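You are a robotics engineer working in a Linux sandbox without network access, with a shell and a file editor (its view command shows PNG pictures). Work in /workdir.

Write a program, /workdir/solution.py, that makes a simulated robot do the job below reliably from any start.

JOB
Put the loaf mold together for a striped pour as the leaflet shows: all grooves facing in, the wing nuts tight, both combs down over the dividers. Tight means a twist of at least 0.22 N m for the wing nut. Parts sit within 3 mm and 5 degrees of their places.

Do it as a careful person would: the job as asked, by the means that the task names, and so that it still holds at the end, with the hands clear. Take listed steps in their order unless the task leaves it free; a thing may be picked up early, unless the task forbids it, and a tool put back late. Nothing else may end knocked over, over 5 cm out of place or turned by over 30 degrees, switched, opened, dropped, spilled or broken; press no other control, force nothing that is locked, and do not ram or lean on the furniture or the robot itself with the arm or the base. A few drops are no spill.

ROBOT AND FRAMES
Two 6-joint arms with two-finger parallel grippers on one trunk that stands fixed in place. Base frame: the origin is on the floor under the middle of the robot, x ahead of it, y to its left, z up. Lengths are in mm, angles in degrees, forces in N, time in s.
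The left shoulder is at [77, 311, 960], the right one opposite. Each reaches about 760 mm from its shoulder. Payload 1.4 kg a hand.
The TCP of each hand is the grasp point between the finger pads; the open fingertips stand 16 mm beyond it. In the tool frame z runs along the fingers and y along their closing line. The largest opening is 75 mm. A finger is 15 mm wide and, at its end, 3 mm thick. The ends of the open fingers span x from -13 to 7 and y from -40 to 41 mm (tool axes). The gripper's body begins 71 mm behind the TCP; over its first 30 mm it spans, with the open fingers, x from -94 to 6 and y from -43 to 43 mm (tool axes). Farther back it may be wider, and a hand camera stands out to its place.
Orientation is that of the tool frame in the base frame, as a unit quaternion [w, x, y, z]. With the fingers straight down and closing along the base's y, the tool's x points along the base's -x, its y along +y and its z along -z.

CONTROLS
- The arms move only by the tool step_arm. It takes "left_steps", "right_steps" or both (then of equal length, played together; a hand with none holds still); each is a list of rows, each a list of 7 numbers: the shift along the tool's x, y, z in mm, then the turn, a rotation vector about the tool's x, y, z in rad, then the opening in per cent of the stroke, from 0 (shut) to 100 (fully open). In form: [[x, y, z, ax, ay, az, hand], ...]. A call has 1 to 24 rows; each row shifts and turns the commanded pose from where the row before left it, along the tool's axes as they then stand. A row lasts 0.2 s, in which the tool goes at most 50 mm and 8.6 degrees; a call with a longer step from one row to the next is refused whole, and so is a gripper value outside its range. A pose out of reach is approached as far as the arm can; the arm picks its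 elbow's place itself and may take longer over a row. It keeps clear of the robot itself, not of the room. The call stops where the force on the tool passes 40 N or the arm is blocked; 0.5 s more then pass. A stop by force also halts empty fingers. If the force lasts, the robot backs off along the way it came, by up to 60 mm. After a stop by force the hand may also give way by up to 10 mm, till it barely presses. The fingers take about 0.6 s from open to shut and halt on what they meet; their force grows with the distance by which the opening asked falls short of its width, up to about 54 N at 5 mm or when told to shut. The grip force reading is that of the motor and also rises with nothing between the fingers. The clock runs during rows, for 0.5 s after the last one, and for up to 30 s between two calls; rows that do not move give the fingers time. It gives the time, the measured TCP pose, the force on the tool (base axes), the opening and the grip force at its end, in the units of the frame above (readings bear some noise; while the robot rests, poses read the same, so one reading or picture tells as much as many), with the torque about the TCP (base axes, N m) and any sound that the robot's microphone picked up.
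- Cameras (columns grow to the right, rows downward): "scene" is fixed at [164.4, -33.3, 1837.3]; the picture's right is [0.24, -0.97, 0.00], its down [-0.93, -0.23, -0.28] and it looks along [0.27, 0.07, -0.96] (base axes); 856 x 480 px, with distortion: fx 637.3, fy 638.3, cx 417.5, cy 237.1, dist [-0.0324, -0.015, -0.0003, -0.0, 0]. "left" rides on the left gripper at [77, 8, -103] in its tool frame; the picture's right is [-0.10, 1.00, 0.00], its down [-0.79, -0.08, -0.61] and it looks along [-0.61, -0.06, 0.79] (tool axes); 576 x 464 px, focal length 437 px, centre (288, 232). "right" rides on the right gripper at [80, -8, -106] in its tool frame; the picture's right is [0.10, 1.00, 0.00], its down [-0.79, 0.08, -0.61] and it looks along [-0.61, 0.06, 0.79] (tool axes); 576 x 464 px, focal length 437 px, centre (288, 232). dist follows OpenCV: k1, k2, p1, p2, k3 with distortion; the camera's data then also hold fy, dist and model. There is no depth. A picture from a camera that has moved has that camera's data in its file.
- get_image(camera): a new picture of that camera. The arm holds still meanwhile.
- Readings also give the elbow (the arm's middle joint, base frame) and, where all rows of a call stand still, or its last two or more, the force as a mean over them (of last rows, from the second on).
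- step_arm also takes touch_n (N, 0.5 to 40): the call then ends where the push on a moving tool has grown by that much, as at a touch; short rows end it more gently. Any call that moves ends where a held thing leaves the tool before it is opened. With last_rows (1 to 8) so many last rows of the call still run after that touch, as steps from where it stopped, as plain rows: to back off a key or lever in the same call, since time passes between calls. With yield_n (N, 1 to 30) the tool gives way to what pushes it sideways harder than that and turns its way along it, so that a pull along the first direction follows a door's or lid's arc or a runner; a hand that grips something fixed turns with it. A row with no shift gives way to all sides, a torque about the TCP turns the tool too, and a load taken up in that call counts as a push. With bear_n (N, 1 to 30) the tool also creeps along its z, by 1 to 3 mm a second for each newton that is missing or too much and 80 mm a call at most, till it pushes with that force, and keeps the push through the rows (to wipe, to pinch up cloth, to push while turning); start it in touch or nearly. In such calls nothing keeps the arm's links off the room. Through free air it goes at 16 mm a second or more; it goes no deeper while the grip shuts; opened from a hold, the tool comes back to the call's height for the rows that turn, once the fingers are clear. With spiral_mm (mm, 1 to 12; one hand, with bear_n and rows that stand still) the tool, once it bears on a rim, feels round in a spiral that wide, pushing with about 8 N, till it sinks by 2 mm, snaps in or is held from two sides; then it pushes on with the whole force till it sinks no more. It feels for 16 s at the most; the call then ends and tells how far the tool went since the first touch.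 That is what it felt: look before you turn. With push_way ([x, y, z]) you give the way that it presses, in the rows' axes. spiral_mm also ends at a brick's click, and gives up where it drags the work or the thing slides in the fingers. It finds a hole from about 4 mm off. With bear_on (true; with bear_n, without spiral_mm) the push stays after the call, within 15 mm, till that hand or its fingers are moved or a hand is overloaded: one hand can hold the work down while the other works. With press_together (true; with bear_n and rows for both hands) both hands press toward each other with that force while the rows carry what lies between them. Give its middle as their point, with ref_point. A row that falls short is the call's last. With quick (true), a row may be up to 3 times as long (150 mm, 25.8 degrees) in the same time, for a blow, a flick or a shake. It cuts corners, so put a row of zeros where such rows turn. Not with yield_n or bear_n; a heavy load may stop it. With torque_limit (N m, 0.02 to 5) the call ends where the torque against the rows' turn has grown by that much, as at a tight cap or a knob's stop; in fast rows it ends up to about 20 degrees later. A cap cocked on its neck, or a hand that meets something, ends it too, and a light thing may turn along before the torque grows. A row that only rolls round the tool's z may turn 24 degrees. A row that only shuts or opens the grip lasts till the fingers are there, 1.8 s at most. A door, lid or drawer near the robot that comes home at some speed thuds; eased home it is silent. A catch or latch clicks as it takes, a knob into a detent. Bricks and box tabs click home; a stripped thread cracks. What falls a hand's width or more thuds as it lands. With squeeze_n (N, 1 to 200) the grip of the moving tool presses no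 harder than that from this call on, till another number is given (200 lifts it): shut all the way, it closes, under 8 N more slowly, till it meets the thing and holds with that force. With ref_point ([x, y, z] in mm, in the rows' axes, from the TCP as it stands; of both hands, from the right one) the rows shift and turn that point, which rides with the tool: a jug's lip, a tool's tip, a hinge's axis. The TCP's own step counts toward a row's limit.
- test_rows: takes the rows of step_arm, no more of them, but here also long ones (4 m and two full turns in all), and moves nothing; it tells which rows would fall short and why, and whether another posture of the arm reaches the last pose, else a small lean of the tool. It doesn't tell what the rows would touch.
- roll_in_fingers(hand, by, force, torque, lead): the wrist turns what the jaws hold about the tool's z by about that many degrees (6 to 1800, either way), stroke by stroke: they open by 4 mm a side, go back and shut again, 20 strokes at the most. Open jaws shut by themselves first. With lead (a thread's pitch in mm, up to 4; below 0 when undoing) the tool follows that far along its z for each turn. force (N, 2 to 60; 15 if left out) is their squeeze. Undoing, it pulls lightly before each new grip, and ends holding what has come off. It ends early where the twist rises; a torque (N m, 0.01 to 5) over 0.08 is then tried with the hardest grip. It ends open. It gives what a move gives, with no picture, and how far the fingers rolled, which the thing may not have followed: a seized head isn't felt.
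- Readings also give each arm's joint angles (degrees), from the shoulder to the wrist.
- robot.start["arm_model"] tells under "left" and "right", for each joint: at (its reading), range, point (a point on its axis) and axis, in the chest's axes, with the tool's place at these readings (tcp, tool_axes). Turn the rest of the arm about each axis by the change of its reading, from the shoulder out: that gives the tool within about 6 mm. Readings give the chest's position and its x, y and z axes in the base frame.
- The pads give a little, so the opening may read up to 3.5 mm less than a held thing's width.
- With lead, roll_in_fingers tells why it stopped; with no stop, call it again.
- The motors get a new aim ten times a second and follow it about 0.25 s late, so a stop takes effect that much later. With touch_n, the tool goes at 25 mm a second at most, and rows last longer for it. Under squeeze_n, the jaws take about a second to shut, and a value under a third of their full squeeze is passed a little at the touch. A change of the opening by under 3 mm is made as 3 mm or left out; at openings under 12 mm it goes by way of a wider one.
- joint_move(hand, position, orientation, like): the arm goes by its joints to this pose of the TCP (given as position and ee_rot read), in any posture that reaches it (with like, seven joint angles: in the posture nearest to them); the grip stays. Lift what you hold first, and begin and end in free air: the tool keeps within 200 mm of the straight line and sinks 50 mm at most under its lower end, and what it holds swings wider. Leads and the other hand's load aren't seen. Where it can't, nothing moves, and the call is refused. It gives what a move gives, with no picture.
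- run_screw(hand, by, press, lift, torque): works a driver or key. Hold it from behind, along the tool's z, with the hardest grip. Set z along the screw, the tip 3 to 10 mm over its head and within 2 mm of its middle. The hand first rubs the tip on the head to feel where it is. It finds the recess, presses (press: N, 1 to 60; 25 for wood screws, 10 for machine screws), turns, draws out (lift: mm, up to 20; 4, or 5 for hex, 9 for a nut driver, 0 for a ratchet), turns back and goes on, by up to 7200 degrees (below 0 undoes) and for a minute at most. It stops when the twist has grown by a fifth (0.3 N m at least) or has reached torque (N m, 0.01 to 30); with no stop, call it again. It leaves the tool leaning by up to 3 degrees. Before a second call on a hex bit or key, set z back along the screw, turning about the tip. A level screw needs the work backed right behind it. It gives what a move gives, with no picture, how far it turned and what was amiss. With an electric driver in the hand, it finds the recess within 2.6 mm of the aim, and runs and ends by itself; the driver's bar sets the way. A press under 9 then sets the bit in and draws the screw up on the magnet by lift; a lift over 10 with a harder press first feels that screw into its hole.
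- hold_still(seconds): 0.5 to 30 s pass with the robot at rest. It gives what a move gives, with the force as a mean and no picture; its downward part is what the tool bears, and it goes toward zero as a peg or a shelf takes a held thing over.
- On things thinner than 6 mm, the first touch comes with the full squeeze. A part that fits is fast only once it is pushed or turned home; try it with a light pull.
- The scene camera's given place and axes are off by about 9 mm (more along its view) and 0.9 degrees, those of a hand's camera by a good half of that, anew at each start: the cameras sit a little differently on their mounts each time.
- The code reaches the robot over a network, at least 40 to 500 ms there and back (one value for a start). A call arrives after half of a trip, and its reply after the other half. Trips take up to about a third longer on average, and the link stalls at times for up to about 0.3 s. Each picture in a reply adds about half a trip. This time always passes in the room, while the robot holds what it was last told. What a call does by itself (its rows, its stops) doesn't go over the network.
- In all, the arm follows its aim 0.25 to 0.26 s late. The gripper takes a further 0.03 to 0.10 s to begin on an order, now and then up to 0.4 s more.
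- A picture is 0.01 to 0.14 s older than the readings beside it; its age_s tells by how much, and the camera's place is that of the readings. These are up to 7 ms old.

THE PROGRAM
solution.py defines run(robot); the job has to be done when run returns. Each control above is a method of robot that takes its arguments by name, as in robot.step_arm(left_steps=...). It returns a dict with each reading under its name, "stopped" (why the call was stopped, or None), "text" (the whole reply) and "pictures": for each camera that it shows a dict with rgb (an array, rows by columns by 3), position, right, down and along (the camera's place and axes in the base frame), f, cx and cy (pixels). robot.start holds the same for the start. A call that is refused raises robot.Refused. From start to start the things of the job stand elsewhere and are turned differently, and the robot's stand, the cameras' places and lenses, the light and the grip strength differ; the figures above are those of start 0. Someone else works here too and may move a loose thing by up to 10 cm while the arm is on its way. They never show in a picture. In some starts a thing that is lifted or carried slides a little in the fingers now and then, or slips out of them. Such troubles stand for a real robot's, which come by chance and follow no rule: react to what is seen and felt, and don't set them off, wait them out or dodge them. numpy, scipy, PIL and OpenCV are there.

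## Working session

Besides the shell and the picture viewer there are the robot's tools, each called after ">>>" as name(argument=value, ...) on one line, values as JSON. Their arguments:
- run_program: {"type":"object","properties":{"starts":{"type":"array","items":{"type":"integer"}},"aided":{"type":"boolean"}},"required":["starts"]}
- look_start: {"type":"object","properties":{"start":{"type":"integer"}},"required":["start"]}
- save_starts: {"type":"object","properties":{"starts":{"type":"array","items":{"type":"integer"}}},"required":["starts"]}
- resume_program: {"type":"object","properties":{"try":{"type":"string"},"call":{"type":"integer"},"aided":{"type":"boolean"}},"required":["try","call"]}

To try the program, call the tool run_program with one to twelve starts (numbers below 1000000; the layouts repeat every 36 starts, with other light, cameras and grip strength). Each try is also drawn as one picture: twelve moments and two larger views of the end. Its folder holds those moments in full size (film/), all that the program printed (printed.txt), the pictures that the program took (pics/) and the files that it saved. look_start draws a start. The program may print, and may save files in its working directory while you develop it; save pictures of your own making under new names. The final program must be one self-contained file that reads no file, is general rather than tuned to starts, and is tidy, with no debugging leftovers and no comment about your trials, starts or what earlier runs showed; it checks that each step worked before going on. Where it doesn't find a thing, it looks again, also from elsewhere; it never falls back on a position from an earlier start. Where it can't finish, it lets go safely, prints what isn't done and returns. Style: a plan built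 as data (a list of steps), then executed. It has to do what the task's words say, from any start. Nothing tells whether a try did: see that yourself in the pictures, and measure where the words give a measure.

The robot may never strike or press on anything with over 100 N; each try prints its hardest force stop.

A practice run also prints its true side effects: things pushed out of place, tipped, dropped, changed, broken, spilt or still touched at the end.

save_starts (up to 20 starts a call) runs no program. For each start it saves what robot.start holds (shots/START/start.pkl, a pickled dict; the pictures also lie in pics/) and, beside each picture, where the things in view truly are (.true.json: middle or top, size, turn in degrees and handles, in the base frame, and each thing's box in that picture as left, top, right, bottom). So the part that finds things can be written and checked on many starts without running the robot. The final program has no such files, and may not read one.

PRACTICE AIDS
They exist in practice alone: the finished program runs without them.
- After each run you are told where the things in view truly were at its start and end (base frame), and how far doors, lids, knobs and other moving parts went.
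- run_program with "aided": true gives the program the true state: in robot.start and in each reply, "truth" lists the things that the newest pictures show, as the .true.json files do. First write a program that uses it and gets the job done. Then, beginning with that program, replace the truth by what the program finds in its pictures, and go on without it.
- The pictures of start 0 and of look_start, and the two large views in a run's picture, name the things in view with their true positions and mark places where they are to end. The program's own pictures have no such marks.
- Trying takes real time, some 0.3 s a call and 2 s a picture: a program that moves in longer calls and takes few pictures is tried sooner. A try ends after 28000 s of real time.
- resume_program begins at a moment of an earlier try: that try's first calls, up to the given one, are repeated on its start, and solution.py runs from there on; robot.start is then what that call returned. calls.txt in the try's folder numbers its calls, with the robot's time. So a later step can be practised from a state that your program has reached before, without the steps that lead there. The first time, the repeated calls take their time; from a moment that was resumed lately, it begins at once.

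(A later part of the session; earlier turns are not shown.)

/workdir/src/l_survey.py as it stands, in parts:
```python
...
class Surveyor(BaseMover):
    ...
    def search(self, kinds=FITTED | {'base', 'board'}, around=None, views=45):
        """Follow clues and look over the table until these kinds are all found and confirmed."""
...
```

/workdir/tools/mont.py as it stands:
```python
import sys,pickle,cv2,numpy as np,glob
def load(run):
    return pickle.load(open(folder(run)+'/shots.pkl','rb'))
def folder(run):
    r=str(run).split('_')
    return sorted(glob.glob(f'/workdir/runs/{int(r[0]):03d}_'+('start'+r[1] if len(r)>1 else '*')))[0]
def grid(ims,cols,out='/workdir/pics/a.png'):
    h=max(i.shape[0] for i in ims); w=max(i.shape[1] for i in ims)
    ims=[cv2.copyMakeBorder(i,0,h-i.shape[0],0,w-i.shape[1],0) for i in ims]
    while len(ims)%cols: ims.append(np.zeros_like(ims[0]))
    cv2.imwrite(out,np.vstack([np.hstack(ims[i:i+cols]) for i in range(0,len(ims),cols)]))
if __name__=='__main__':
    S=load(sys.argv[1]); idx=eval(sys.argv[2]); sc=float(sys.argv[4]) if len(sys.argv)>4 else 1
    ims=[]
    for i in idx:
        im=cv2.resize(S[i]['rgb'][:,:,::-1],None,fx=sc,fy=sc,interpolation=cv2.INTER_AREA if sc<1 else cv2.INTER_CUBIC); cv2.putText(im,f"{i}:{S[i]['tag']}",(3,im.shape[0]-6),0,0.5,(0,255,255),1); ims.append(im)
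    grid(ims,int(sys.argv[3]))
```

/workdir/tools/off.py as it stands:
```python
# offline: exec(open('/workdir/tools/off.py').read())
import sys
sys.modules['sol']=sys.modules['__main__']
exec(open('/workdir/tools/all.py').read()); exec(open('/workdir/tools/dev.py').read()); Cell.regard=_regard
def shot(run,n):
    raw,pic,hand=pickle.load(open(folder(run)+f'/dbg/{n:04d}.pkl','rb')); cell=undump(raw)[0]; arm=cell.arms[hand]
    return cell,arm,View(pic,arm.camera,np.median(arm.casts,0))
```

```bash
cd /workdir; cat src/j_nuts.py; cat src/i_fitting.py
```

```text
# ---------------------------------------------------------------- the wing nuts

PITCH, THREAD = 1.0, STUD_TOP - WALL_TOP
WING_OPENING = 50.0
# The twist asked of a tight nut as the motors read it, their friction included.
TIGHT = 0.45
# Turned this far from the wing tips, the pads hold the hub and bear on the wings like a wrench.
ACROSS_HUB = 80


class Swing:
    """The half turn over which one arm can hold a nut on a stud by its wing tips.

    Rolls count counter-clockwise from the direction away from the shoulder. Far out, the hand leans about the tips."""

    def __init__(self, arm, stud, lean):
        self.arm, self.lean, self.away = arm, lean, heading(stud - shoulder(arm.hand))
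        self.low, self.first, self.high, self.cost = -90, 90, 90, math.inf

    def pose(self, foot, roll):
        """The tool frame for a nut whose hub stands at `foot`."""
        lean = -self.lean * math.cos(math.radians(roll))
        return pinch(foot + WING_TIPS, -Z, level(self.away + roll + 90), lean, 9.0, NUT_PAD)

    def roll_for(self, nut, offset):
        """The highest roll that puts the closing line `offset` degrees round from the wings."""
        top = self.high if offset else self.first + 8
        return top - (top + self.away + 90 - offset - heading(nut.T[:3, 0])) % 180

    def rate(self, space, stud):
        rolls, spare = np.arange(-115, 116, 5), []
        for roll in rolls:
            q = self.arm.tool.solve(self.pose(stud, roll))
            spare.append(slack(q) if slack(q) < 0 or roll % 15 else min(slack(q), space.room(q, WING_OPENING, None, 15)))
        windows = [min(spare[k - 38:k + 1]) for k in range(38, len(rolls))]
        best = int(np.argmax(windows))
        if windows[best] > 2:
            self.first, self.cost = rolls[38 + best] - 5, self.lean / 8 + 15 / windows[best]
            blocked = np.concatenate([[-120], rolls[np.array(spare) <= 2], [120]])
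            self.low, self.high = blocked[blocked < self.first].max() + 5, blocked[blocked > self.first].min() - 5
        return self


class NutRunner(Fitter):
    """Starts the nuts on their studs and turns them tight."""

    def swing(self, seat):
        stud, nuts = apply(self.base.T, seat.place), [nut for nut in self.all('nut') if nut.seat is seat]
        spaces = [self.space(arm, nuts, alone=True) for arm in self.arms.values()]
        return cheapest(Swing(space.arm, stud, lean).rate(space, stud) for space in spaces for lean in (0, 8, 16, 24))

    def on_stud(self, nut, seat, yaw, height, S):
        self.belief.put(nut, frame(turn(Z, yaw - heading(self.base.T[:3, 0])), seat.place + height * Z), self.base, S)
        nut.seat = seat

    def start_nut(self, move, seat):
        """Set the nut on the stud until it is seen to have centred itself on the thread."""
        arm, nut = move.arm, move.thing
        note('START', seat.name)

        def goal():
            return self.base.T @ move.pose @ frame(turn(Z, heading((inv(self.base.T @ move.pose) @ nut.T)[:3, 0])))

        self.bring(move, seat, self.base.T @ move.pose)
        for attempt in range(4):
            self.line_up(arm, goal, 3 + attempt, 0.7)
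            self.lower(arm, shifted(goal(), -3 * Z), 2.0, free=False)
            if attempt:
                self.stir(arm, shifted(goal(), -3 * Z), 1.5 + 0.5 * attempt)
            self.belief.loosen(nut, nut.play(0.5, 8))
            self.look_at_work(arm)
            note('   pressed', dT(self.base.T @ move.pose, nut.T), feel(self, arm))
            off = (inv(goal()) @ nut.T)[:3, 3]
            if math.hypot(np.linalg.norm(off[:2]) / 1.3, max(0, off[2] + 0.4) / 0.7) < 1:
                yaw = heading(nut.T[:3, 0])
                self.let_go(arm, nut.T, self.base, spread(1, 1))
                self.on_stud(nut, seat, yaw, -0.7, spread([0.15, 0.15, 0.6], [0.3, 0.3, 10]))
                if not self.look_at_work(arm, True, nut):
                    raise Lost(nut)
                note('   started', dT(move.pose, nut.local))
                return
        raise Trouble('a nut does not take on its thread')

    def twist_felt(self, arm):
        return float(np.array(self.reply[arm.hand + '_wrist_torque']) @ Z)

    def roll(self, swing, nut, start, end, step, lift=0.0, press=0.0, **options):
        """Lead the hand round the nut from one roll to another. Gives the reason for a stop, or None."""
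        rolls = np.linspace(start, end, max(1, math.ceil(abs(end - start) / step)) + 1)[1:]
        foot, arm = nut.T[:3, 3], swing.arm
        heights = [lift * math.sin(math.pi * (roll - start) / (end - start)) if lift else PITCH * (roll - start) / 360 - press for roll in rolls]
        return self.go({arm: [arm.tool.solve(swing.pose(foot + h * Z, roll)) for roll, h in zip(rolls, heights)]}, **options)

    def roll_of(self, swing):
        return wrap(heading(swing.arm.T[:3, 1]) - 90 - swing.away)

    def pinch_nut(self, swing, nut, offset, kind):
        """Shut the fingers on a nut, `offset` degrees round from its wing tips. Gives the roll at which that is."""
        arm, width = swing.arm, 2 * HUB_RADIUS if offset else WING_SPAN
        for attempt in range(6):
            roll = swing.roll_for(nut, offset)
            if abs(roll - self.roll_of(swing)) > 12:
                self.roll(swing, nut, self.roll_of(swing), roll, 7.5, 4.0, opening=WING_OPENING)
            else:
                self.slide(arm, swing.pose(nut.T[:3, 3], roll), opening=WING_OPENING)
            self.belief.loosen(self.base, self.base.play(0.2, 0.1))
            seen = self.expect(arm, self.base, nut)
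            mm = apart(arm.T, swing.pose(nut.T[:3, 3], self.roll_of(swing)))[0]
            skew = wrap(heading(nut.T[:3, 0]) - heading(arm.T[:3, 1]) + offset, 180)
            if (mm < 2.0 and abs(skew) < 9) or attempt >= 3:
                self.shut(arm, kind)
                note('   wings', nut in seen, round(mm, 1), 'skew', round(skew), 'height', round(nut.local[2, 3] - STUD_TOP, 2), 'roll', round(roll), 'gap', arm.gap)
                if abs(arm.gap - width) < 5:
                    return self.roll_of(swing)
                self.fingers(arm, WING_OPENING)
                self.belief.loosen(nut, spread([0, 0, 0.3], [0, 0, 25]))
        raise Trouble('cannot get hold of the wings of a nut')

    def release_nut(self, swing, nut, offset, start):
        arm, turned = swing.arm, start - self.roll_of(swing)
        self.on_stud(nut, nut.seat, heading(arm.T[:3, 1]) - offset, nut.local[2, 3] - STUD_TOP - PITCH * turned / 360,
                     spread([0.15, 0.15, 0.3], [0.3, 0.3, 8]))
        self.go({arm: [arm.q]}, free=False)
        self.fingers(arm, WING_OPENING, squeeze_n=200)

    def run_down(self, swing, nut):
        """Turn the nut by its wing tips, half a turn at a time, until it bears on the wall."""
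        for _ in range(int(2 * THREAD / PITCH) + 10):
            roll = self.pinch_nut(swing, nut, 0, 'wings')
            left = nut.local[2, 3] - WALL_TOP
            stopped = self.roll(swing, nut, roll, max(swing.low + 5, swing.first - 180), 7.5 if left > 1.5 else 4.0,
                                press=2.5 if left > THREAD - 2 else 0.5, free=False, torque_limit=0.25)
            note('   stroke', round(self.roll_of(swing)), feel(self, swing.arm))
            resists = stopped or self.twist_felt(swing.arm) > 0.16
            self.release_nut(swing, nut, 0, roll)
            if resists and left < 1.5:
                return
        raise Trouble('a nut does not run down its thread')

    def wrench(self, swing, nut, offset):
        """Wind the nut on in small steps. True once it bears the twist that counts as tight."""
        arm, tight = swing.arm, False
        if swing.roll_for(nut, offset) < swing.low + 15:
            return False
        start = self.pinch_nut(swing, nut, offset, 'wrench')
        while not tight and self.roll_of(swing) > max(swing.low, start - (90 if offset else 22)):
            aim = turned_about(arm.aim, turn(Z, -4), nut.T[:3, 3])
            if slack(inverse(arm.hand, aim)) < 0 or self.send({arm: [(aim, 0.0)] * 4}):
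                break
            note('      wind', round(self.roll_of(swing), 1), feel(self, arm))
            tight = self.twist_felt(arm) > TIGHT
        self.release_nut(swing, nut, offset - 10 if offset else 0, start)
        return tight

    def tighten(self, seat):
        nut, swing = next(nut for nut in self.all('nut') if nut.seat is seat), self.swing(seat)
        if swing is None:
            raise Trouble(f'{seat.name} cannot be turned from here')
        arm = swing.arm
        note('TIGHTEN', seat.name, arm.hand, swing.lean, swing.low, swing.first, swing.high)
        poses = [swing.pose(nut.T[:3, 3], roll) for roll in range(swing.low, swing.high, 30)]
        self.reach(arm, shifted(swing.pose(nut.T[:3, 3], swing.roll_for(nut, 0)), 22 * Z), WING_OPENING, poses)
        self.expect(arm, self.base, nut)
        for _ in range(3):
            self.run_down(swing, nut)
            if any(self.wrench(swing, nut, offset) for offset in (ACROSS_HUB, 0, ACROSS_HUB)):
                self.slide(arm, shifted(arm.T, 25 * Z))
                self.belief.loosen(self.base, self.base.play(1, 1))
                self.expect(arm, self.base, nut)
                note('   tight', round(nut.local[2, 3] - WALL_TOP, 2))
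                return
        raise Trouble(f'{seat.name} does not get tight')


# ---------------------------------------------------------------- fitting the parts

def ends(shape, share=0.85):
    return np.array([share * shape.bounds[0, 0] * X, share * shape.bounds[1, 0] * X])


class Fitter(Hands):
    """Puts parts into their seats."""

    def goal(self, seat, pose):
        """Where a part has to come down, given how the parts that guide it truly stand."""
        guides = self.seated(seat.guide)
        if guides:
            def offset(point, guide):
                return (apply(guide.local @ inv(guide.nominal), point) - point) * [1, 1, 0]

            points = apply(pose, ends(SHAPES[seat.kind])) * [1, 1, 0] + WALL_TOP * Z
            a, b = (offset(p, min(guides, key=lambda guide: np.linalg.norm(guide.nominal[:3, 3] - p))) for p in points)
            shift, length = (a + b) / 2, pose[:3, 0]
            if seat.kind == 'comb':
                shift += length * (np.mean([offset(points.mean(0), divider) for divider in self.seated('divider')], 0) - shift) @ length
            pose = shifted(pose @ frame(rot(Z * ((b - a) @ pose[:3, 1]) / np.linalg.norm(points[1] - points[0]))), shift)
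        return self.base.T @ pose

    def misfit(self, thing, goal):
        """The largest sideways miss of a part's lower ends, and their heights above the goal."""
        points = ends(thing.shape)
        d = apply(inv(goal) @ thing.T, points) - points
        return float(np.linalg.norm(d[:, :2], axis=1).max()), d[:, 2]

    def look_at_work(self, arm, both=True, thing=None):
        self.belief.loosen(self.base, self.base.play(0.15, 0.05))
        eyes, thing = (self.other(arm), arm) if both and self.watched else (arm,), thing or arm.held
        return any([thing in self.expect(eye, self.base, thing) for eye in eyes])

    def line_up(self, arm, goal, height, tolerance):
        """Hold the part just above its goal and correct what the cameras show to be off."""
        for attempt in range(4):
            self.lower(arm, shifted(goal(), height * Z), 6.0)
            self.look_at_work(arm, attempt == 0)
            miss, heights = self.misfit(arm.held, goal())
            note('   line up', dT(goal(), arm.held.T), round(miss, 2))
            if miss < tolerance and abs(heights.mean() - height) < 2:
                break

    def stir(self, arm, T, radius, sink=0.0):
        """Lead the held part round T in a widening spiral, and back."""
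        hand = T @ inv(arm.held.local)
        offsets = [radius * (k + 5) / 25 * level(50 * k) - sink * k / 20 * Z for k in range(21)] + [-sink * Z]
        waypoints = [arm.tool.solve(shifted(hand, d)) for d in offsets]
        if min(map(slack, waypoints)) < 0:
            raise Trouble('a seat is out of reach')
        self.go({arm: waypoints}, free=False)
        self.check_grip(arm)

    def engage(self, arm, goal, height, above=3.0):
        """Get the part's lower edge past this height."""
        for attempt in range(6):
            self.line_up(arm, goal, height + above, 0.6)
            self.lower(arm, shifted(goal(), (height - 5) * Z), 2.0, free=False)
            for radius in (2.5 + 0.4 * attempt, 4.0 + 0.6 * attempt, None):
                self.look_at_work(arm, False)
                heights = self.misfit(arm.held, goal())[1]
                note('   engage', dT(goal(), arm.held.T), heights - height, feel(self, arm))
                if heights.max() < height - 2.0:
                    return
                if radius:
                    self.stir(arm, shifted(goal(), (height - 4) * Z), radius, 2.0)
            self.belief.loosen(arm.held, arm.held.play(0.5, 1))
        raise Trouble(f'a {arm.held.kind} does not go in')

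    def bring(self, move, seat, goal):
        """Hold the part over its seat, with the other hand's camera watching."""
        arm, thing = move.arm, move.thing
        self.carry(arm, shifted(goal, (seat.entry + 15) * Z), [goal])
        keep_clear = [grown(arm.boxes(arm.tool.solve(goal @ move.grip.local), move.grip.opening), 18)]
        points = apply(shifted(goal, seat.entry * Z), ends(thing.shape))
        self.watched = self.watch(self.other(arm), [thing, *(self.seated(seat.guide) or [self.base])], points, keep_clear)
        self.belief.loosen(self.base, self.base.play(0.5, 0.2))
        mold = [self.base, *self.seated('wall'), *self.seated('plate')]
        seen = [part for eye in ((self.other(arm), arm) if self.watched else (arm,)) for part in self.expect(eye, self.base, thing, also=mold)]
        if not any(part in seen for part in mold):
            raise Lost(self.base)

    def insert(self, move, seat):
        arm = move.arm
        note('INSERT', seat.name)

        def goal():
            return self.goal(seat, move.pose)

        self.bring(move, seat, goal())
        self.engage(arm, goal, seat.entry)
        self.sink(arm, goal)
        self.leave_in(arm, seat, move.pose)

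    def leave_in(self, arm, seat, pose):
        thing = arm.held
        self.centre(arm, lambda: self.base.T @ pose @ frame(None, 0.5 * Y * (seat.kind == 'wall')))
        self.let_go(arm, thing.T, None, np.eye(6))
        self.settle_in(thing, seat, pose)
        self.look_at_work(arm, True, thing)
        note('   seated', dT(thing.nominal, thing.local))

    def settle_in(self, thing, seat, pose):
        """The part rests in this seat, somewhere within its play."""
        off = np.clip((inv(self.base.T @ pose) @ thing.T)[:2, 3], -2, 2)
        self.belief.put(thing, pose @ frame(None, [*(0.7 * off), 0]), self.base, spread([0.8, 0.8, 0.5], [0.5, 0.3, 0.5]))
        thing.seat, thing.nominal = seat, pose

    def sink(self, arm, goal):
        """Push the engaged part down to its seat. Where it catches, lift it clear and ease it past."""
        depth = 2 + 25 * arm.tool.load
        for attempt in range(9):
            self.lower(arm, shifted(goal(), -depth * Z), 4.0, free=False, touch_n=7 + attempt)
            self.look_at_work(arm, attempt > 0)
            heights = self.misfit(arm.held, goal())[1]
            note('   sunk', dT(goal(), arm.held.T), heights, feel(self, arm))
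            if heights.mean() < 2.0 + 0.1 * attempt:
                return
            if heights.max() > 6:
                self.belief.loosen(arm.held, arm.held.play(1, 3))
                self.look_at_work(arm, False)
                self.engage(arm, goal, self.misfit(arm.held, goal())[1].max(), 6.0)
            else:
                depth += 4
                self.stir(arm, shifted(goal(), -3 * Z), 2.5 + 0.6 * attempt, 3.0)
        raise Trouble(f'a {arm.held.kind} does not go down')

    def centre(self, arm, goal):
        """Shift the part on its seat to the middle of its play."""
        push = np.zeros(3)
        for _ in range(4):
            off = (arm.held.middle - apply(goal(), arm.held.shape.middle)) * [1, 1, 0]
            note('   centre', off)
            if np.linalg.norm(off) < 0.8:
                break
            push = 0.6 * push - 0.7 * off
            self.lower(arm, shifted(goal(), push - 0.5 * Z), 2.0, free=False)
            self.look_at_work(arm, False)
```

```bash
cd /workdir; cat tools/zoom.py; cat tools/v.py; ls runs/035_start184/ runs/035_start184/dbg | head -30; grep -n "^\[80[0-9]\]" runs/035_start184/looks.txt | cut -c1-260
```

```text
# zoom.py RUN '[n,..]' KIND [HALF] [COLS]: raw + overlay crops round the held/last thing of this kind
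import sys; sys.path.insert(0,'/workdir/tools')
exec(open('/workdir/tools/off.py').read())
from mont import folder,grid
run,ns,kind=sys.argv[1],eval(sys.argv[2]),sys.argv[3]; h=int(sys.argv[4]) if len(sys.argv)>4 else 40
ims=[]
have=sorted(int(f[-8:-4]) for f in glob.glob(folder(run)+'/dbg/*.pkl'))
for n in sorted({max(k for k in have if k<=n) for n in ns}):
    raw,pic,hand=pickle.load(open(folder(run)+f'/dbg/{n:04d}.pkl','rb')); cell=undump(raw)[0]; arm=cell.arms[hand]
    view=View(pic,arm.camera,np.median(arm.casts,0)); ts=cell.all(kind); t=next((t for t in ts if t.held),None) or min(ts,key=lambda t:np.linalg.norm(t.middle-arm.T[:3,3]))
    u,v=view.project(t.middle[None])[0].astype(int); ov=cv2.imread(folder(run)+f'/dbg/{n:04d}.jpg')
    for im in (pic['rgb'][...,2::-1],ov):
        im=cv2.copyMakeBorder(np.ascontiguousarray(im),h,h,h,h,0); ims.append(cv2.resize(im[max(v,0):max(v,0)+2*h,max(u,0):max(u,0)+2*h],(240,240),interpolation=cv2.INTER_CUBIC))
[cv2.putText(im,str(n),(3,18),0,.6,(0,255,255),2) for im,n in zip(ims[::2],sorted({max(k for k in have if k<=n) for n in ns}))]
grid(ims,int(sys.argv[5]) if len(sys.argv)>5 else 6)
# v.py RUN FROM TO [COLS] [SCALE] [CROP] : montage of the overlay pictures
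import sys,glob,cv2,os
sys.path.insert(0,'/workdir/tools')
from mont import folder,grid
a=sys.argv; fs=sorted(glob.glob(folder(a[1])+'/dbg/*.jpg')); n=lambda f:int(os.path.basename(f)[:4])
if ',' in a[2]: want=eval(a[2]); fs=[f for f in fs if n(f) in want]
else: fs=[f for f in fs if int(a[2])<=n(f)<=int(a[3])]
sc=float(a[5]) if len(a)>5 else 1; c=eval(a[6]) if len(a)>6 else (0,0,999,999)
print([n(f) for f in fs])
grid([cv2.resize(cv2.imread(f)[c[1]:c[3],c[0]:c[2]],None,fx=sc,fy=sc,interpolation=cv2.INTER_AREA if sc<1 else cv2.INTER_CUBIC) for f in fs],int(a[4]) if len(a)>4 else 3)
runs/035_start184/:
calls.txt
ckpt
dbg
film
film.png
looks.txt
notes.txt
pics
printed.txt
replies.txt
solution.py

runs/035_start184/dbg:
0001.jpg
0001.pkl
0002.jpg
0002.pkl
0006.jpg
0006.pkl
0008.jpg
0008.pkl
0011.jpg
0011.pkl
0013.jpg
0013.pkl
0016.jpg
0016.pkl
0019.jpg
0019.pkl
```

```bash
cd /workdir; cat src/h_hands.py
```

```text
# ---------------------------------------------------------------- handling

SQUEEZE = {'nut': 18, 'wings': 30, 'base': 20}
CLIP = np.array([[-13, -7, 0], [13, 7, 18]])


def flipped(kind, axis):
    return turned_about(np.eye(4), turn(axis, 180), SHAPES[kind].middle)


# The ways in which a part can fill the same box and yet differ.
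FLIPS = {kind: [np.eye(4)] + [flipped(kind, axis) for axis in {'wall': (Z, X, Y), 'plate': (Z,), 'comb': (X,)}.get(kind, ())] for kind in SHAPES}


def holds(gap, width):
    return gap > 6 if width == ASKEW_SPAN else abs(gap - width + 0.5) < min(4.0, 0.75 * width)


class Lost(Trouble):
    """A thing is not where it was believed to be."""

    def __init__(self, thing):
        super().__init__(f'lost sight of a {thing.kind}')
        self.thing = thing


class Hands(Cell):
    """Reaching, watching, taking and putting down."""

    def mark_clips(self):
        """The clips that hold plates and dividers upright stay behind when these are taken."""
        for thing in self.loose('plate') + self.loose('divider'):
            bounds = thing.shape.bounds
            if thing.T[2, 2] > 0.98 and thing.T[2, 3] < TABLE + 16 and not thing.drawn:
                clips = placed(np.array([CLIP + bounds * Y + 0.7 * end * X for end in bounds[:, 0]]), thing.T)
                if all(np.linalg.norm(clips[:, :3].mean(0) - other[:, :3].mean(0)) > 8 for other in self.fixtures):
                    self.fixtures.append(clips)

    def rise(self, arm, height, step=12.0, up=Z):
        """Go straight up by this much, or as far as the arm can."""
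        lift = next(h for h in [*np.arange(height, 0, -10), 0] if not h or slack(arm.tool.solve(shifted(arm.T, h * up))) > 2)
        if lift:
            self.slide(arm, shifted(arm.T, lift * up), step)

    def park(self, arm):
        self.travel(arm, arm.tool.solve(frame(TOOL_DOWN, [270, -340 * SIDE[arm.hand], 1030])))

    def reach(self, arm, T, opening=None, onward=(), without=()):
        """Travel to a true pose. The other arm makes way if it is near that pose or those that follow."""
        goals = [arm.tool.solve(pose) for pose in (T, *onward)]
        if min(map(slack, goals)) < 0:
            raise Trouble('a place is out of reach')
        other = self.other(arm)
        if not other.held and min(separation(arm.boxes(q, opening), other.boxes()) for q in goals) < 42:
            self.park(other)
        try:
            self.travel(arm, goals[0], opening, without)
        except NoWay:
            if other.held:
                raise
            self.park(other)
            self.travel(arm, goals[0], opening, without)

    def expect(self, arm, *things, also=()):
        """Look, and follow these things if they have shifted a little. Gives those that were seen, of the others `also`."""
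        view = self.view = self.picture(arm)
        matches = self.regard(view)
        for thing in things:
            for mm, degrees in ((3, 3), (3, 15) if thing.held and thing.kind == 'nut' else (9, 10)):
                if thing in matches and not matches[thing].good:
                    matches[thing] = self.follow(view, thing, thing.play(mm, degrees))
        return [thing for thing in (*things, *also) if thing in matches and matches[thing].good]

    def follow(self, view, thing, S):
        """Fit a thing that may have moved by S; the belief changes only if it fits well."""
        before, solids = self.belief.P.copy(), self.solids(thing)
        self.belief.loosen(thing, S)
        found, take = self.belief.measure(view, thing, solids, Trace(view, thing.shape, thing.T, solids))
        found.good = found.support > 0.65 and found.surprise < 25 and found.seen > (15 if thing.kind == 'nut' else 35)
        note('   follow', thing.kind, round(found.support, 2), found.good and dT(thing.T, found.T))
        if found.good:
            take()
            thing.misses = 0
        else:
            self.belief.P = before
        return found

    def count_sighting(self, view, thing):
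        """A view from a new place also votes on whether a loose part's ends are there, and on which way its grooves
        and notches face. True if the part turns out to face another way than was believed."""
        thing.sightings, thing.misses = thing.sightings + 1, 0
        flips, solids, eye = FLIPS[thing.kind], self.solids(thing), view.T[:3, 3]
        traces = [Trace(view, thing.shape, thing.T @ flip, solids, 3.0) for flip in flips]
        if thing.parent or not all(trace.count for trace in traces) or any(np.linalg.norm(eye - other) < 20 for other in thing.eyes):
            return False
        thing.eyes.append(eye)
        for trace in traces:
            trace.probe(4)
        scores = [trace.weight * (trace.support() - 0.5) for trace in traces]
        reach = thing.shape.bounds[1, 0] - (5 if thing.kind == 'nut' else 1.5)
        thing.ends = thing.ends + [scores[0] @ (side * traces[0].points[:, 0] > reach) for side in BOTH]
        telling = [np.max([cdist(trace.uv, other.uv).min(1) for other in traces], 0) > 2.5 for trace in traces]
        thing.votes = thing.votes + np.array([score @ mask for score, mask in zip(scores, telling)])
        best = int(thing.votes.argmax())
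        note('   votes', thing.kind, thing.votes - thing.votes[0], thing.ends)
        self.belief.reframe(thing, flips[best])
        thing.votes, thing.ends = thing.votes[best ^ np.arange(len(flips))], thing.ends[::int(round(flips[best][0, 0]))]
        return best > 0

    def viewpoints(self, arm, point, count, keep_clear=(), distance=(150, 330), rise=(15, 75)):
        """Joint readings at which the arm's camera looks at a point."""
        space = Space(arm, np.vstack([self.space(arm).obstacles, *keep_clear]))
        home, mount, found = heading(shoulder(arm.hand) - point), inv(arm.camera.local), []
        for _ in range(count * 60):
            up = math.radians(self.rng.uniform(*rise))
            way = level(home + self.rng.normal(0, 60)) * math.cos(up) + Z * math.sin(up)
            R = axes_zy(-way, X) @ turn(Z, self.rng.uniform(0, 360)) @ turn(X, -self.rng.uniform(3, 14))
            q = arm.tool.solve(frame(R, point + way * self.rng.uniform(*distance)) @ mount)
            if slack(q) > 5 and space.room(q, STROKE, None, 26) > 25:
                found.append(q)
                if len(found) == count:
                    break
        if space.room(arm.q, STROKE, None, 26) > 20:
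            found.append(arm.q)
        return found

    def watch(self, arm, things, points, keep_clear=()):
        """Bring a free hand's camera to where it best tells how these things stand at these points."""
        others = [(gripper_shape(self.other(arm).gap), self.other(arm).T)]
        fingers, prior = gripper_shape(STROKE), np.linalg.inv(spread(2, 2))

        def doubt(q):
            T = arm.tool.place(q)
            arm.lens.camera, total = Thing('camera', T @ arm.camera.local), 0.0
            for thing in things:
                solids = others + [(fingers, T)] + [(t.shape, t.T) for t in self.things if t is not thing and t.parent]
                trace = Trace(arm.lens, thing.shape, thing.T, solids, 10.0)
                H = prior.copy()
                if trace.count:
                    weight = trace.weight / (1 + 0.16 * np.bincount(trace.edge, trace.weight))[trace.edge]
                    H += (trace.J.T * weight) @ trace.J
                for p in apply(inv(thing.T), points):
                    A = adjoint(frame(None, -p))[:3]
                    total += np.trace(A @ np.linalg.solve(H, A.T))
            return total * (0.7 if q is arm.q else 1 + np.abs(q - arm.q).sum() / 1500)

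        for q in sorted(self.viewpoints(arm, np.mean(points, 0), 24, keep_clear), key=doubt)[:4]:
            try:
                if q is not arm.q:
                    self.travel(arm, q, STROKE)
                return True
            except NoWay:
                continue
        return False

    def shut(self, arm, kind):
        if kind == 'nut':
            self.send({arm: [(arm.aim, 0.0)] * 8}, squeeze_n=6)
        self.send({arm: [(arm.aim, 0.0)] * 6}, squeeze_n=SQUEEZE.get(kind, 200))

    def attach(self, arm, thing, grip):
        """The pads have centred the part between them and, unless they hold a nut's wings, squared it."""
        local = inv(arm.T) @ thing.T
        if grip.width not in (WING_SPAN, ASKEW_SPAN):
            across = local[:3, np.abs(grip.local[:3, 1]).argmax()]
            local = turned_about(local, onto(across * np.sign(across[1]), Y), NUT_PAD)
        local = shifted(local, -apply(local, apply(grip.local, NUT_PAD))[1] * Y)
        self.belief.put(thing, local, arm.tool, spread(0.1, 0.1))
        self.belief.loosen(thing, thing.play(1.5, 15 if grip.width == ASKEW_SPAN else 4 if thing.kind == 'nut' else 2))
        arm.held, arm.grip, arm.tries, thing.seat = thing, grip, 0, None
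        arm.tool.load = KILOGRAMS[thing.kind]

    def detach(self, arm, T, parent, S):
        thing, arm.held, arm.tool.load = arm.held, None, 0.0
        self.belief.put(thing, T if parent is None else inv(parent.T) @ T, parent, S)

    def check_grip(self, arm):
        if not holds(arm.gap, arm.grip.width) or arm.squeeze < 3:
            thing = arm.held
            self.detach(arm, thing.T, None, spread(20, 30))
            raise Lost(thing)

    def ground(self, thing):
        """A nut is too small for a picture to tell its distance; the floor under it does."""
        if thing.kind == 'nut' and not thing.parent:
            self.belief.ground(thing, self.floor(thing.middle[None, :2])[0])

    def recognise(self, arm, thing):
        """The first close look at a part that is about to be taken. True if it shows the part."""
        if not self.expect(arm, thing):
            return False
        if self.count_sighting(self.view, thing):
            raise Trouble(f'a {thing.kind} faces the other way')
        self.ground(thing)
        return True

    def come_in(self, arm, thing, grip):
        """Bring the open fingers to a part, looking on the way."""
        note('TAKE', thing.kind, arm.hand, thing.middle, 'lean', round(math.degrees(math.acos(-grip.at(thing.T)[2, 2]))), grip.way, grip.width)
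        start = next((back for back in (75, 55) if self.space(arm, alone=True).fits(grip.at(thing.T, back), grip.opening, 15)), LIFT)
        self.reach(arm, grip.at(thing.T, start), grip.opening, [grip.at(thing.T)])
        if thing.held:
            self.check_grip(self.other(arm))
        nut, seen = thing.kind == 'nut', self.recognise(arm, thing)
        stops = [25 if nut else LIFT, 18 if grip.opening < grip.width + 8 else 8, 8, 8, -2.5 if grip.width == WING_SPAN and not upright(thing.T) else 0]
        for back in stops:
            if apart(arm.T, grip.at(thing.T, back))[0] < (1.5 if nut else 3):
                continue
            if thing.misses or (not seen and back < 25):
                self.slide(arm, grip.at(thing.T, start))
                raise Lost(thing)
            if self.slide(arm, grip.at(thing.T, back), 6.0, free=back > 0, touch_n=7) and apart(arm.T, grip.at(thing.T, max(back, 0)))[0] > 3:
                note('   blocked', back, dT(grip.at(thing.T), arm.T), feel(self, arm))
                self.slide(arm, grip.at(thing.T, start))
                raise Trouble(f'the hand is blocked at a {thing.kind}')
            if back > 0 and seen:
                self.expect(arm, thing)
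            elif back > 0:
                seen = self.recognise(arm, thing)
        note('   at grip', dT(grip.at(thing.T), arm.T))

    def grasp(self, arm, thing, grip):
        thing.failures += 1
        self.come_in(arm, thing, grip)
        self.shut(arm, thing.kind)
        note('   shut', feel(self, arm))
        if not holds(arm.gap, grip.width):
            self.fingers(arm, grip.opening)
            self.belief.loosen(thing, thing.play(3, 10))
            self.slide(arm, shifted(arm.T, -LIFT * thing.T[:3, :3] @ grip.way))
            raise Trouble(f'missed the grip on a {thing.kind}')
        self.attach(arm, thing, grip)
        thing.failures -= 1

    def take(self, move):
        arm, thing = move.arm, move.thing
        height, up = (45, -thing.T[:3, :3] @ move.grip.way) if thing.kind == 'nut' else (55, Z)
        self.grasp(arm, thing, move.grip)
        self.rise(arm, height, 8.0, up)
        note('   lifted', feel(self, arm))
        self.check_grip(arm)
        self.expect(arm, thing)
        note('   in hand', dT(inv(move.grip.local), thing.local))

    def carry(self, arm, T, onward=()):
        """Bring the held part to T and see how it now sits in the hand."""
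        thing = arm.held
        try:
            self.reach(arm, T @ inv(thing.local), None, [pose @ inv(thing.local) for pose in onward])
        finally:
            self.check_grip(arm)
        self.belief.loosen(thing, thing.play(0.7, 1))
        self.expect(arm, thing)

    def lower(self, arm, T, step=8.0, **options):
        """Move the held part straight to T. A watching hand that turns out to be in the way leaves."""
        stopped = self.slide(arm, T @ inv(arm.held.local), step, **options)
        self.check_grip(arm)
        if 'meet the other arm' in self.reply['text'] and not self.other(arm).held:
            self.watched = False
            self.park(self.other(arm))
        return stopped

    def let_go(self, arm, T, parent, S):
        self.detach(arm, T, parent, S)
        self.go({arm: [arm.q]}, free=False)
        self.fingers(arm, arm.grip.opening, squeeze_n=200)
        self.rise(arm, 55)

    def put_down(self, move):
        arm, thing = move.arm, move.thing
        note('PUT', thing.kind, move.rest[:3, 3])
        self.carry(arm, shifted(move.pose, LIFT * Z), [move.pose])
        self.lower(arm, shifted(move.pose, 5 * Z))
        self.slide(arm, shifted(move.pose, -(0.7 if thing.kind == 'nut' else 2.0) * Z) @ inv(thing.local), 2.0, free=False)
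        note('   down', dT(move.pose, thing.T), feel(self, arm))
        self.leave(arm, move.rest, move.pose)

    def leave(self, arm, rest, pose):
        """Let go of a part that was to come down at `pose`, and see that it has come to rest."""
        thing = arm.held
        self.let_go(arm, shifted(rest, (thing.T - pose)[:3, 3] * [1, 1, 0]), None, spread(0.5, 0.5))
        self.belief.loosen(thing, thing.play(3, 10) if thing.kind == 'nut' else thing.play(1.5, 2))
        if not self.expect(arm, thing):
            raise Lost(thing)
        self.ground(thing)

    def shift(self, move):
        """Take a part and set it down where that was planned, if the hold turns out to suit."""
        self.take(move)
        onward = Planner(self, move.thing).set_down(move.arm.taken, move.rest)
        return self.put_down(onward) if onward else self.set_aside(move.arm)

    def set_aside(self, arm):
        """Put down what the arm holds at a free place."""
        planner, take = Planner(self, arm.held), arm.taken
        move = (arm.held.kind != 'divider' and planner.stand([take]) or planner.lay([take], turn(X, 90)) or planner.lay([take], turn(X, -90))
                or planner.to_table([take], arm.held.T[:3, :3], [take]))
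        if move is None:
            raise Trouble(f'no place to put a {arm.held.kind} down')
        self.put_down(move)

    def empty_hands(self, but=None):
        for arm in self.arms.values():
            if arm.held and arm.held.kind != but:
                self.set_aside(arm)

    def draw(self, move):
        """Slide a standing part along without lifting it out of its clips."""
        arm, thing = move.arm, move.thing
        note('DRAW', thing.kind, thing.middle, move.rest[:3, 3])
        stroke, thing.drawn = (move.rest - thing.T)[:3, 3], True
        self.grasp(arm, thing, move.grip)
        start = thing.T
        self.lower(arm, shifted(start, stroke + 1.5 * Z), 6.0, free=False)
        self.lower(arm, shifted(start, stroke - 2 * Z), 2.0, free=False)
        self.leave(arm, move.rest, move.pose)

    def hand_over(self, move):
        """Hold the part out, have the other hand take it by its top, and draw back."""
        taker, giver, thing = move.arm, self.other(move.arm), move.thing
        note('HAND OVER', thing.kind, move.pose[:3, 3])
        self.carry(giver, move.pose)
        self.grasp(taker, thing, move.grip)
        giver.held, giver.tool.load = None, 0.0
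        self.go({arm: [arm.q] for arm in (giver, taker)}, free=False)
        self.fingers(giver, giver.grip.opening)
        self.slide(giver, shifted(giver.T, -LIFT * thing.T[:3, :3] @ giver.grip.way), 8.0)
        self.check_grip(taker)
        self.belief.loosen(thing, thing.play(2, 3))
        self.expect(taker, thing)
        note('   in hand', dT(inv(move.grip.local), thing.local))
        self.park(giver)

    def sweep(self, move):
        """Slide a part along with the fingertips."""
        arm, thing = move.arm, move.thing
        note('SWEEP', thing.kind, thing.middle, move.rest[:3, 3])
        thing.failures += 1
        stroke = (move.pose - move.grip.at(thing.T))[:3, 3]
        self.come_in(arm, thing, move.grip)
        self.slide(arm, shifted(move.grip.at(thing.T), stroke), 5.0, free=False, touch_n=12)
        note('   swept', dT(move.pose, arm.T), feel(self, arm))
        self.slide(arm, shifted(arm.T, -8 * unit(stroke) + 3 * Z), 4.0)
        self.rise(arm, 55)
        self.fingers(arm, STROKE if self.space(arm).room(arm.q, STROKE) > 12 else SWEEP_OPENING)
        self.belief.put(thing, move.rest, None, spread(1, 1))
        self.belief.loosen(thing, thing.play(5, 15 if thing.kind == 'nut' else 4))
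        if not self.expect(arm, thing):
            raise Lost(thing)
        self.ground(thing)
```

```bash
cd /workdir; python tools/zoom.py 35_184 '[800,801,804,846,847,850,1075,1076,1081]' nut 60 6; grep -n "^\[\(79[0-9]\|80[0-9]\)\]" runs/035_start184/looks.txt | cut -c1-260 | head -20; head -3 runs/035_start184/looks.txt | cut -c1-300
```

```text
1 find the parts 
2 find the parts 
6 find the parts 
```

View /workdir/pics/a.png

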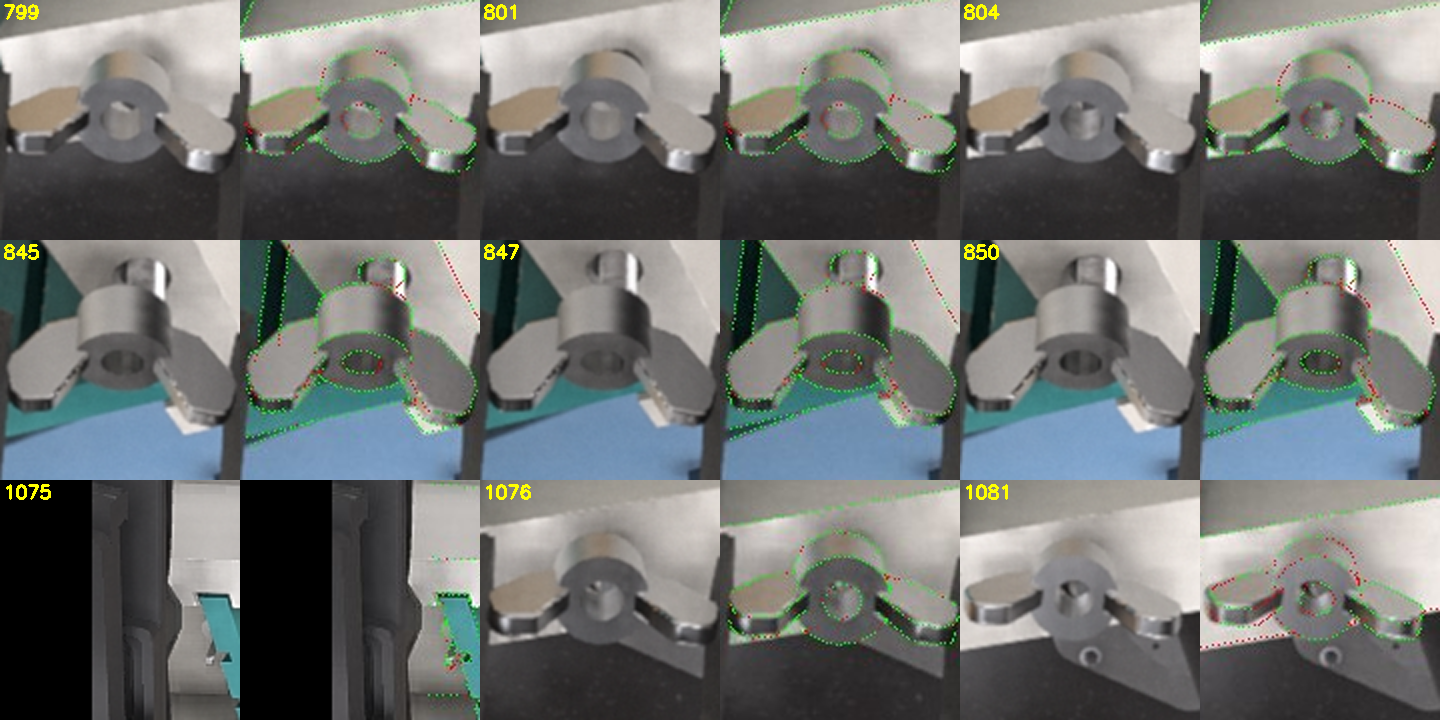

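```bash
cd /workdir; python tools/v.py 35_184 '803,804,808,849,850,1075' 0 3 0.8
```

```text
[803, 804, 808, 849, 850, 1075]
```

View /workdir/pics/a.png

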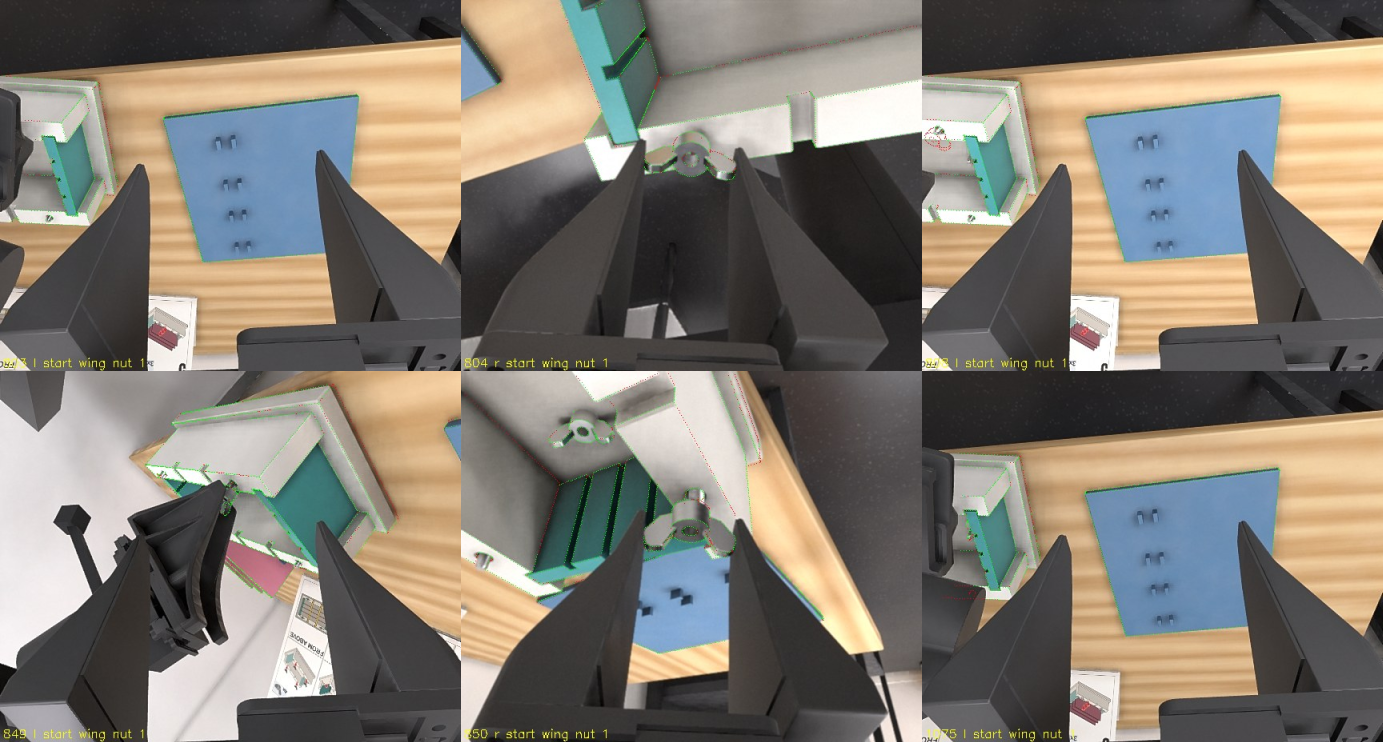

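```bash
cd /workdir; cat > exp/s_start.py <<'E'
import glob,re,sys
tot={}
for f in sorted(glob.glob('runs/03[245]_*/notes.txt')):
    L=[l for l in open(f) if 'votes' not in l]
    out=[];cur=None
    for l in L:
        if ' START ' in l: cur=[l.split()[0],l.split()[-1],0,''];out.append(cur)
        elif cur is not None and 'pressed' in l: cur[2]+=1; cur[3]=re.search(r'pressed\s*\[([^\]]*)\]',l).group(1).split()[:3]
        elif cur is not None and ('started' in l or 'TROUBLE' in l): cur.append('ok' if 'started' in l else l.split('TROUBLE')[1].strip()[:14]); cur=None
    print(f.split('/')[1][:3],f.split('/')[1][9:],' '.join(f"{c[1]}:{c[2]}" + ('' if c[-1]=='ok' else f"({c[0]}{c[-1]} {' '.join(c[3])})") for c in out))
E
python exp/s_start.py
```

```text
032 120 1:1 2:1 3:1 4:1
032 121 1:1 2:1 3:1 4:1
032 122 1:1 2:1 3:1 4:1
032 123 1:1 2:1 3:1 4:1
032 124 1:1 2:1 3:1 4:1
032 125 1:1 2:1 3:1
032 126 1:1 2:1 3:1 4:2
032 127 1:1 2:1 3:1 4:1
032 128 1:1 2:1 3:1
032 129 1:0([460]lost sight of  ) 1:1 2:1 3:1 4:1
032 130 1:1 2:1 3:1 4:1
032 131 1:2 2:1 3:1 4:1
034 125 1:1 2:1 3:2 4:1
034 128 1:1 2:1 3:1
034 132 1:1 2:1 3:1 4:1
034 133 1:4([396]a nut does not 0.88 1.25 11.06) 1:4([455]a nut does not 3.97 -0.6 8.49) 1:4([532]a nut does not 0.94 -1.54 16.67) 1:4([590]a nut does not 2.03 0.21 9.91) 1:4([685]a nut does not -1.71 1.81 14.65) 1:4([743]a nut does not -0.89 0.98 13.6) 1:1 2:4([977]a nut does not -2.39 0.5 -0.17) 2:4 3:1 4:1
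034 134 1:1 2:1 3:1 4:2([881]a straight mov -0.79 0.78 0.36) 4:0([917]lost sight of  )
034 135 1:1 2:4([632]a nut does not -0.17 -0.69 0.89) 2:1 3:1 4:1
034 136 1:1 2:1 3:1 4:1
034 138 1:1 2:1 3:1 4:1
034 140 1:1 2:1 3:1 4:1
034 141 1:1 2:1 3:1 4:0([958]lost sight of  ) 4:1
034 142 1:1 2:1 3:1 4:1
034 144 1:1 2:2 3:4([828]a nut does not -1.69 -0.86 1.38) 3:3
035 180 1:2 2:1 3:1 4:1
035 181 
035 182 1:1 2:1 3:1 4:1
035 183 1:1 2:1 3:1 4:1
035 184 1:3([746]a straight mov -2.61 1.31 -1.37) 1:1([786]lost sight of  0.18 -0.04 0.05) 1:1([834]lost sight of  -0.09 1.09 -0.42) 1:4([914]a nut does not 1.38 -1.28 0.13) 1:4([971]a nut does not -0.83 0.05 0.99) 1:2 1:4([1191]a nut does not 2.04 1.46 -0.91)
035 185 1:1 2:1 3:1 4:1
035 187 1:1 2:1 3:1 4:1
035 189 1:1 2:1 3:1 4:2
035 190 1:1 2:1 3:1 4:1
035 200 1:1 2:1 3:2 4:1
035 209 1:1 2:1 3:1 4:1
035 215 1:1 2:1 3:4 4:2
```

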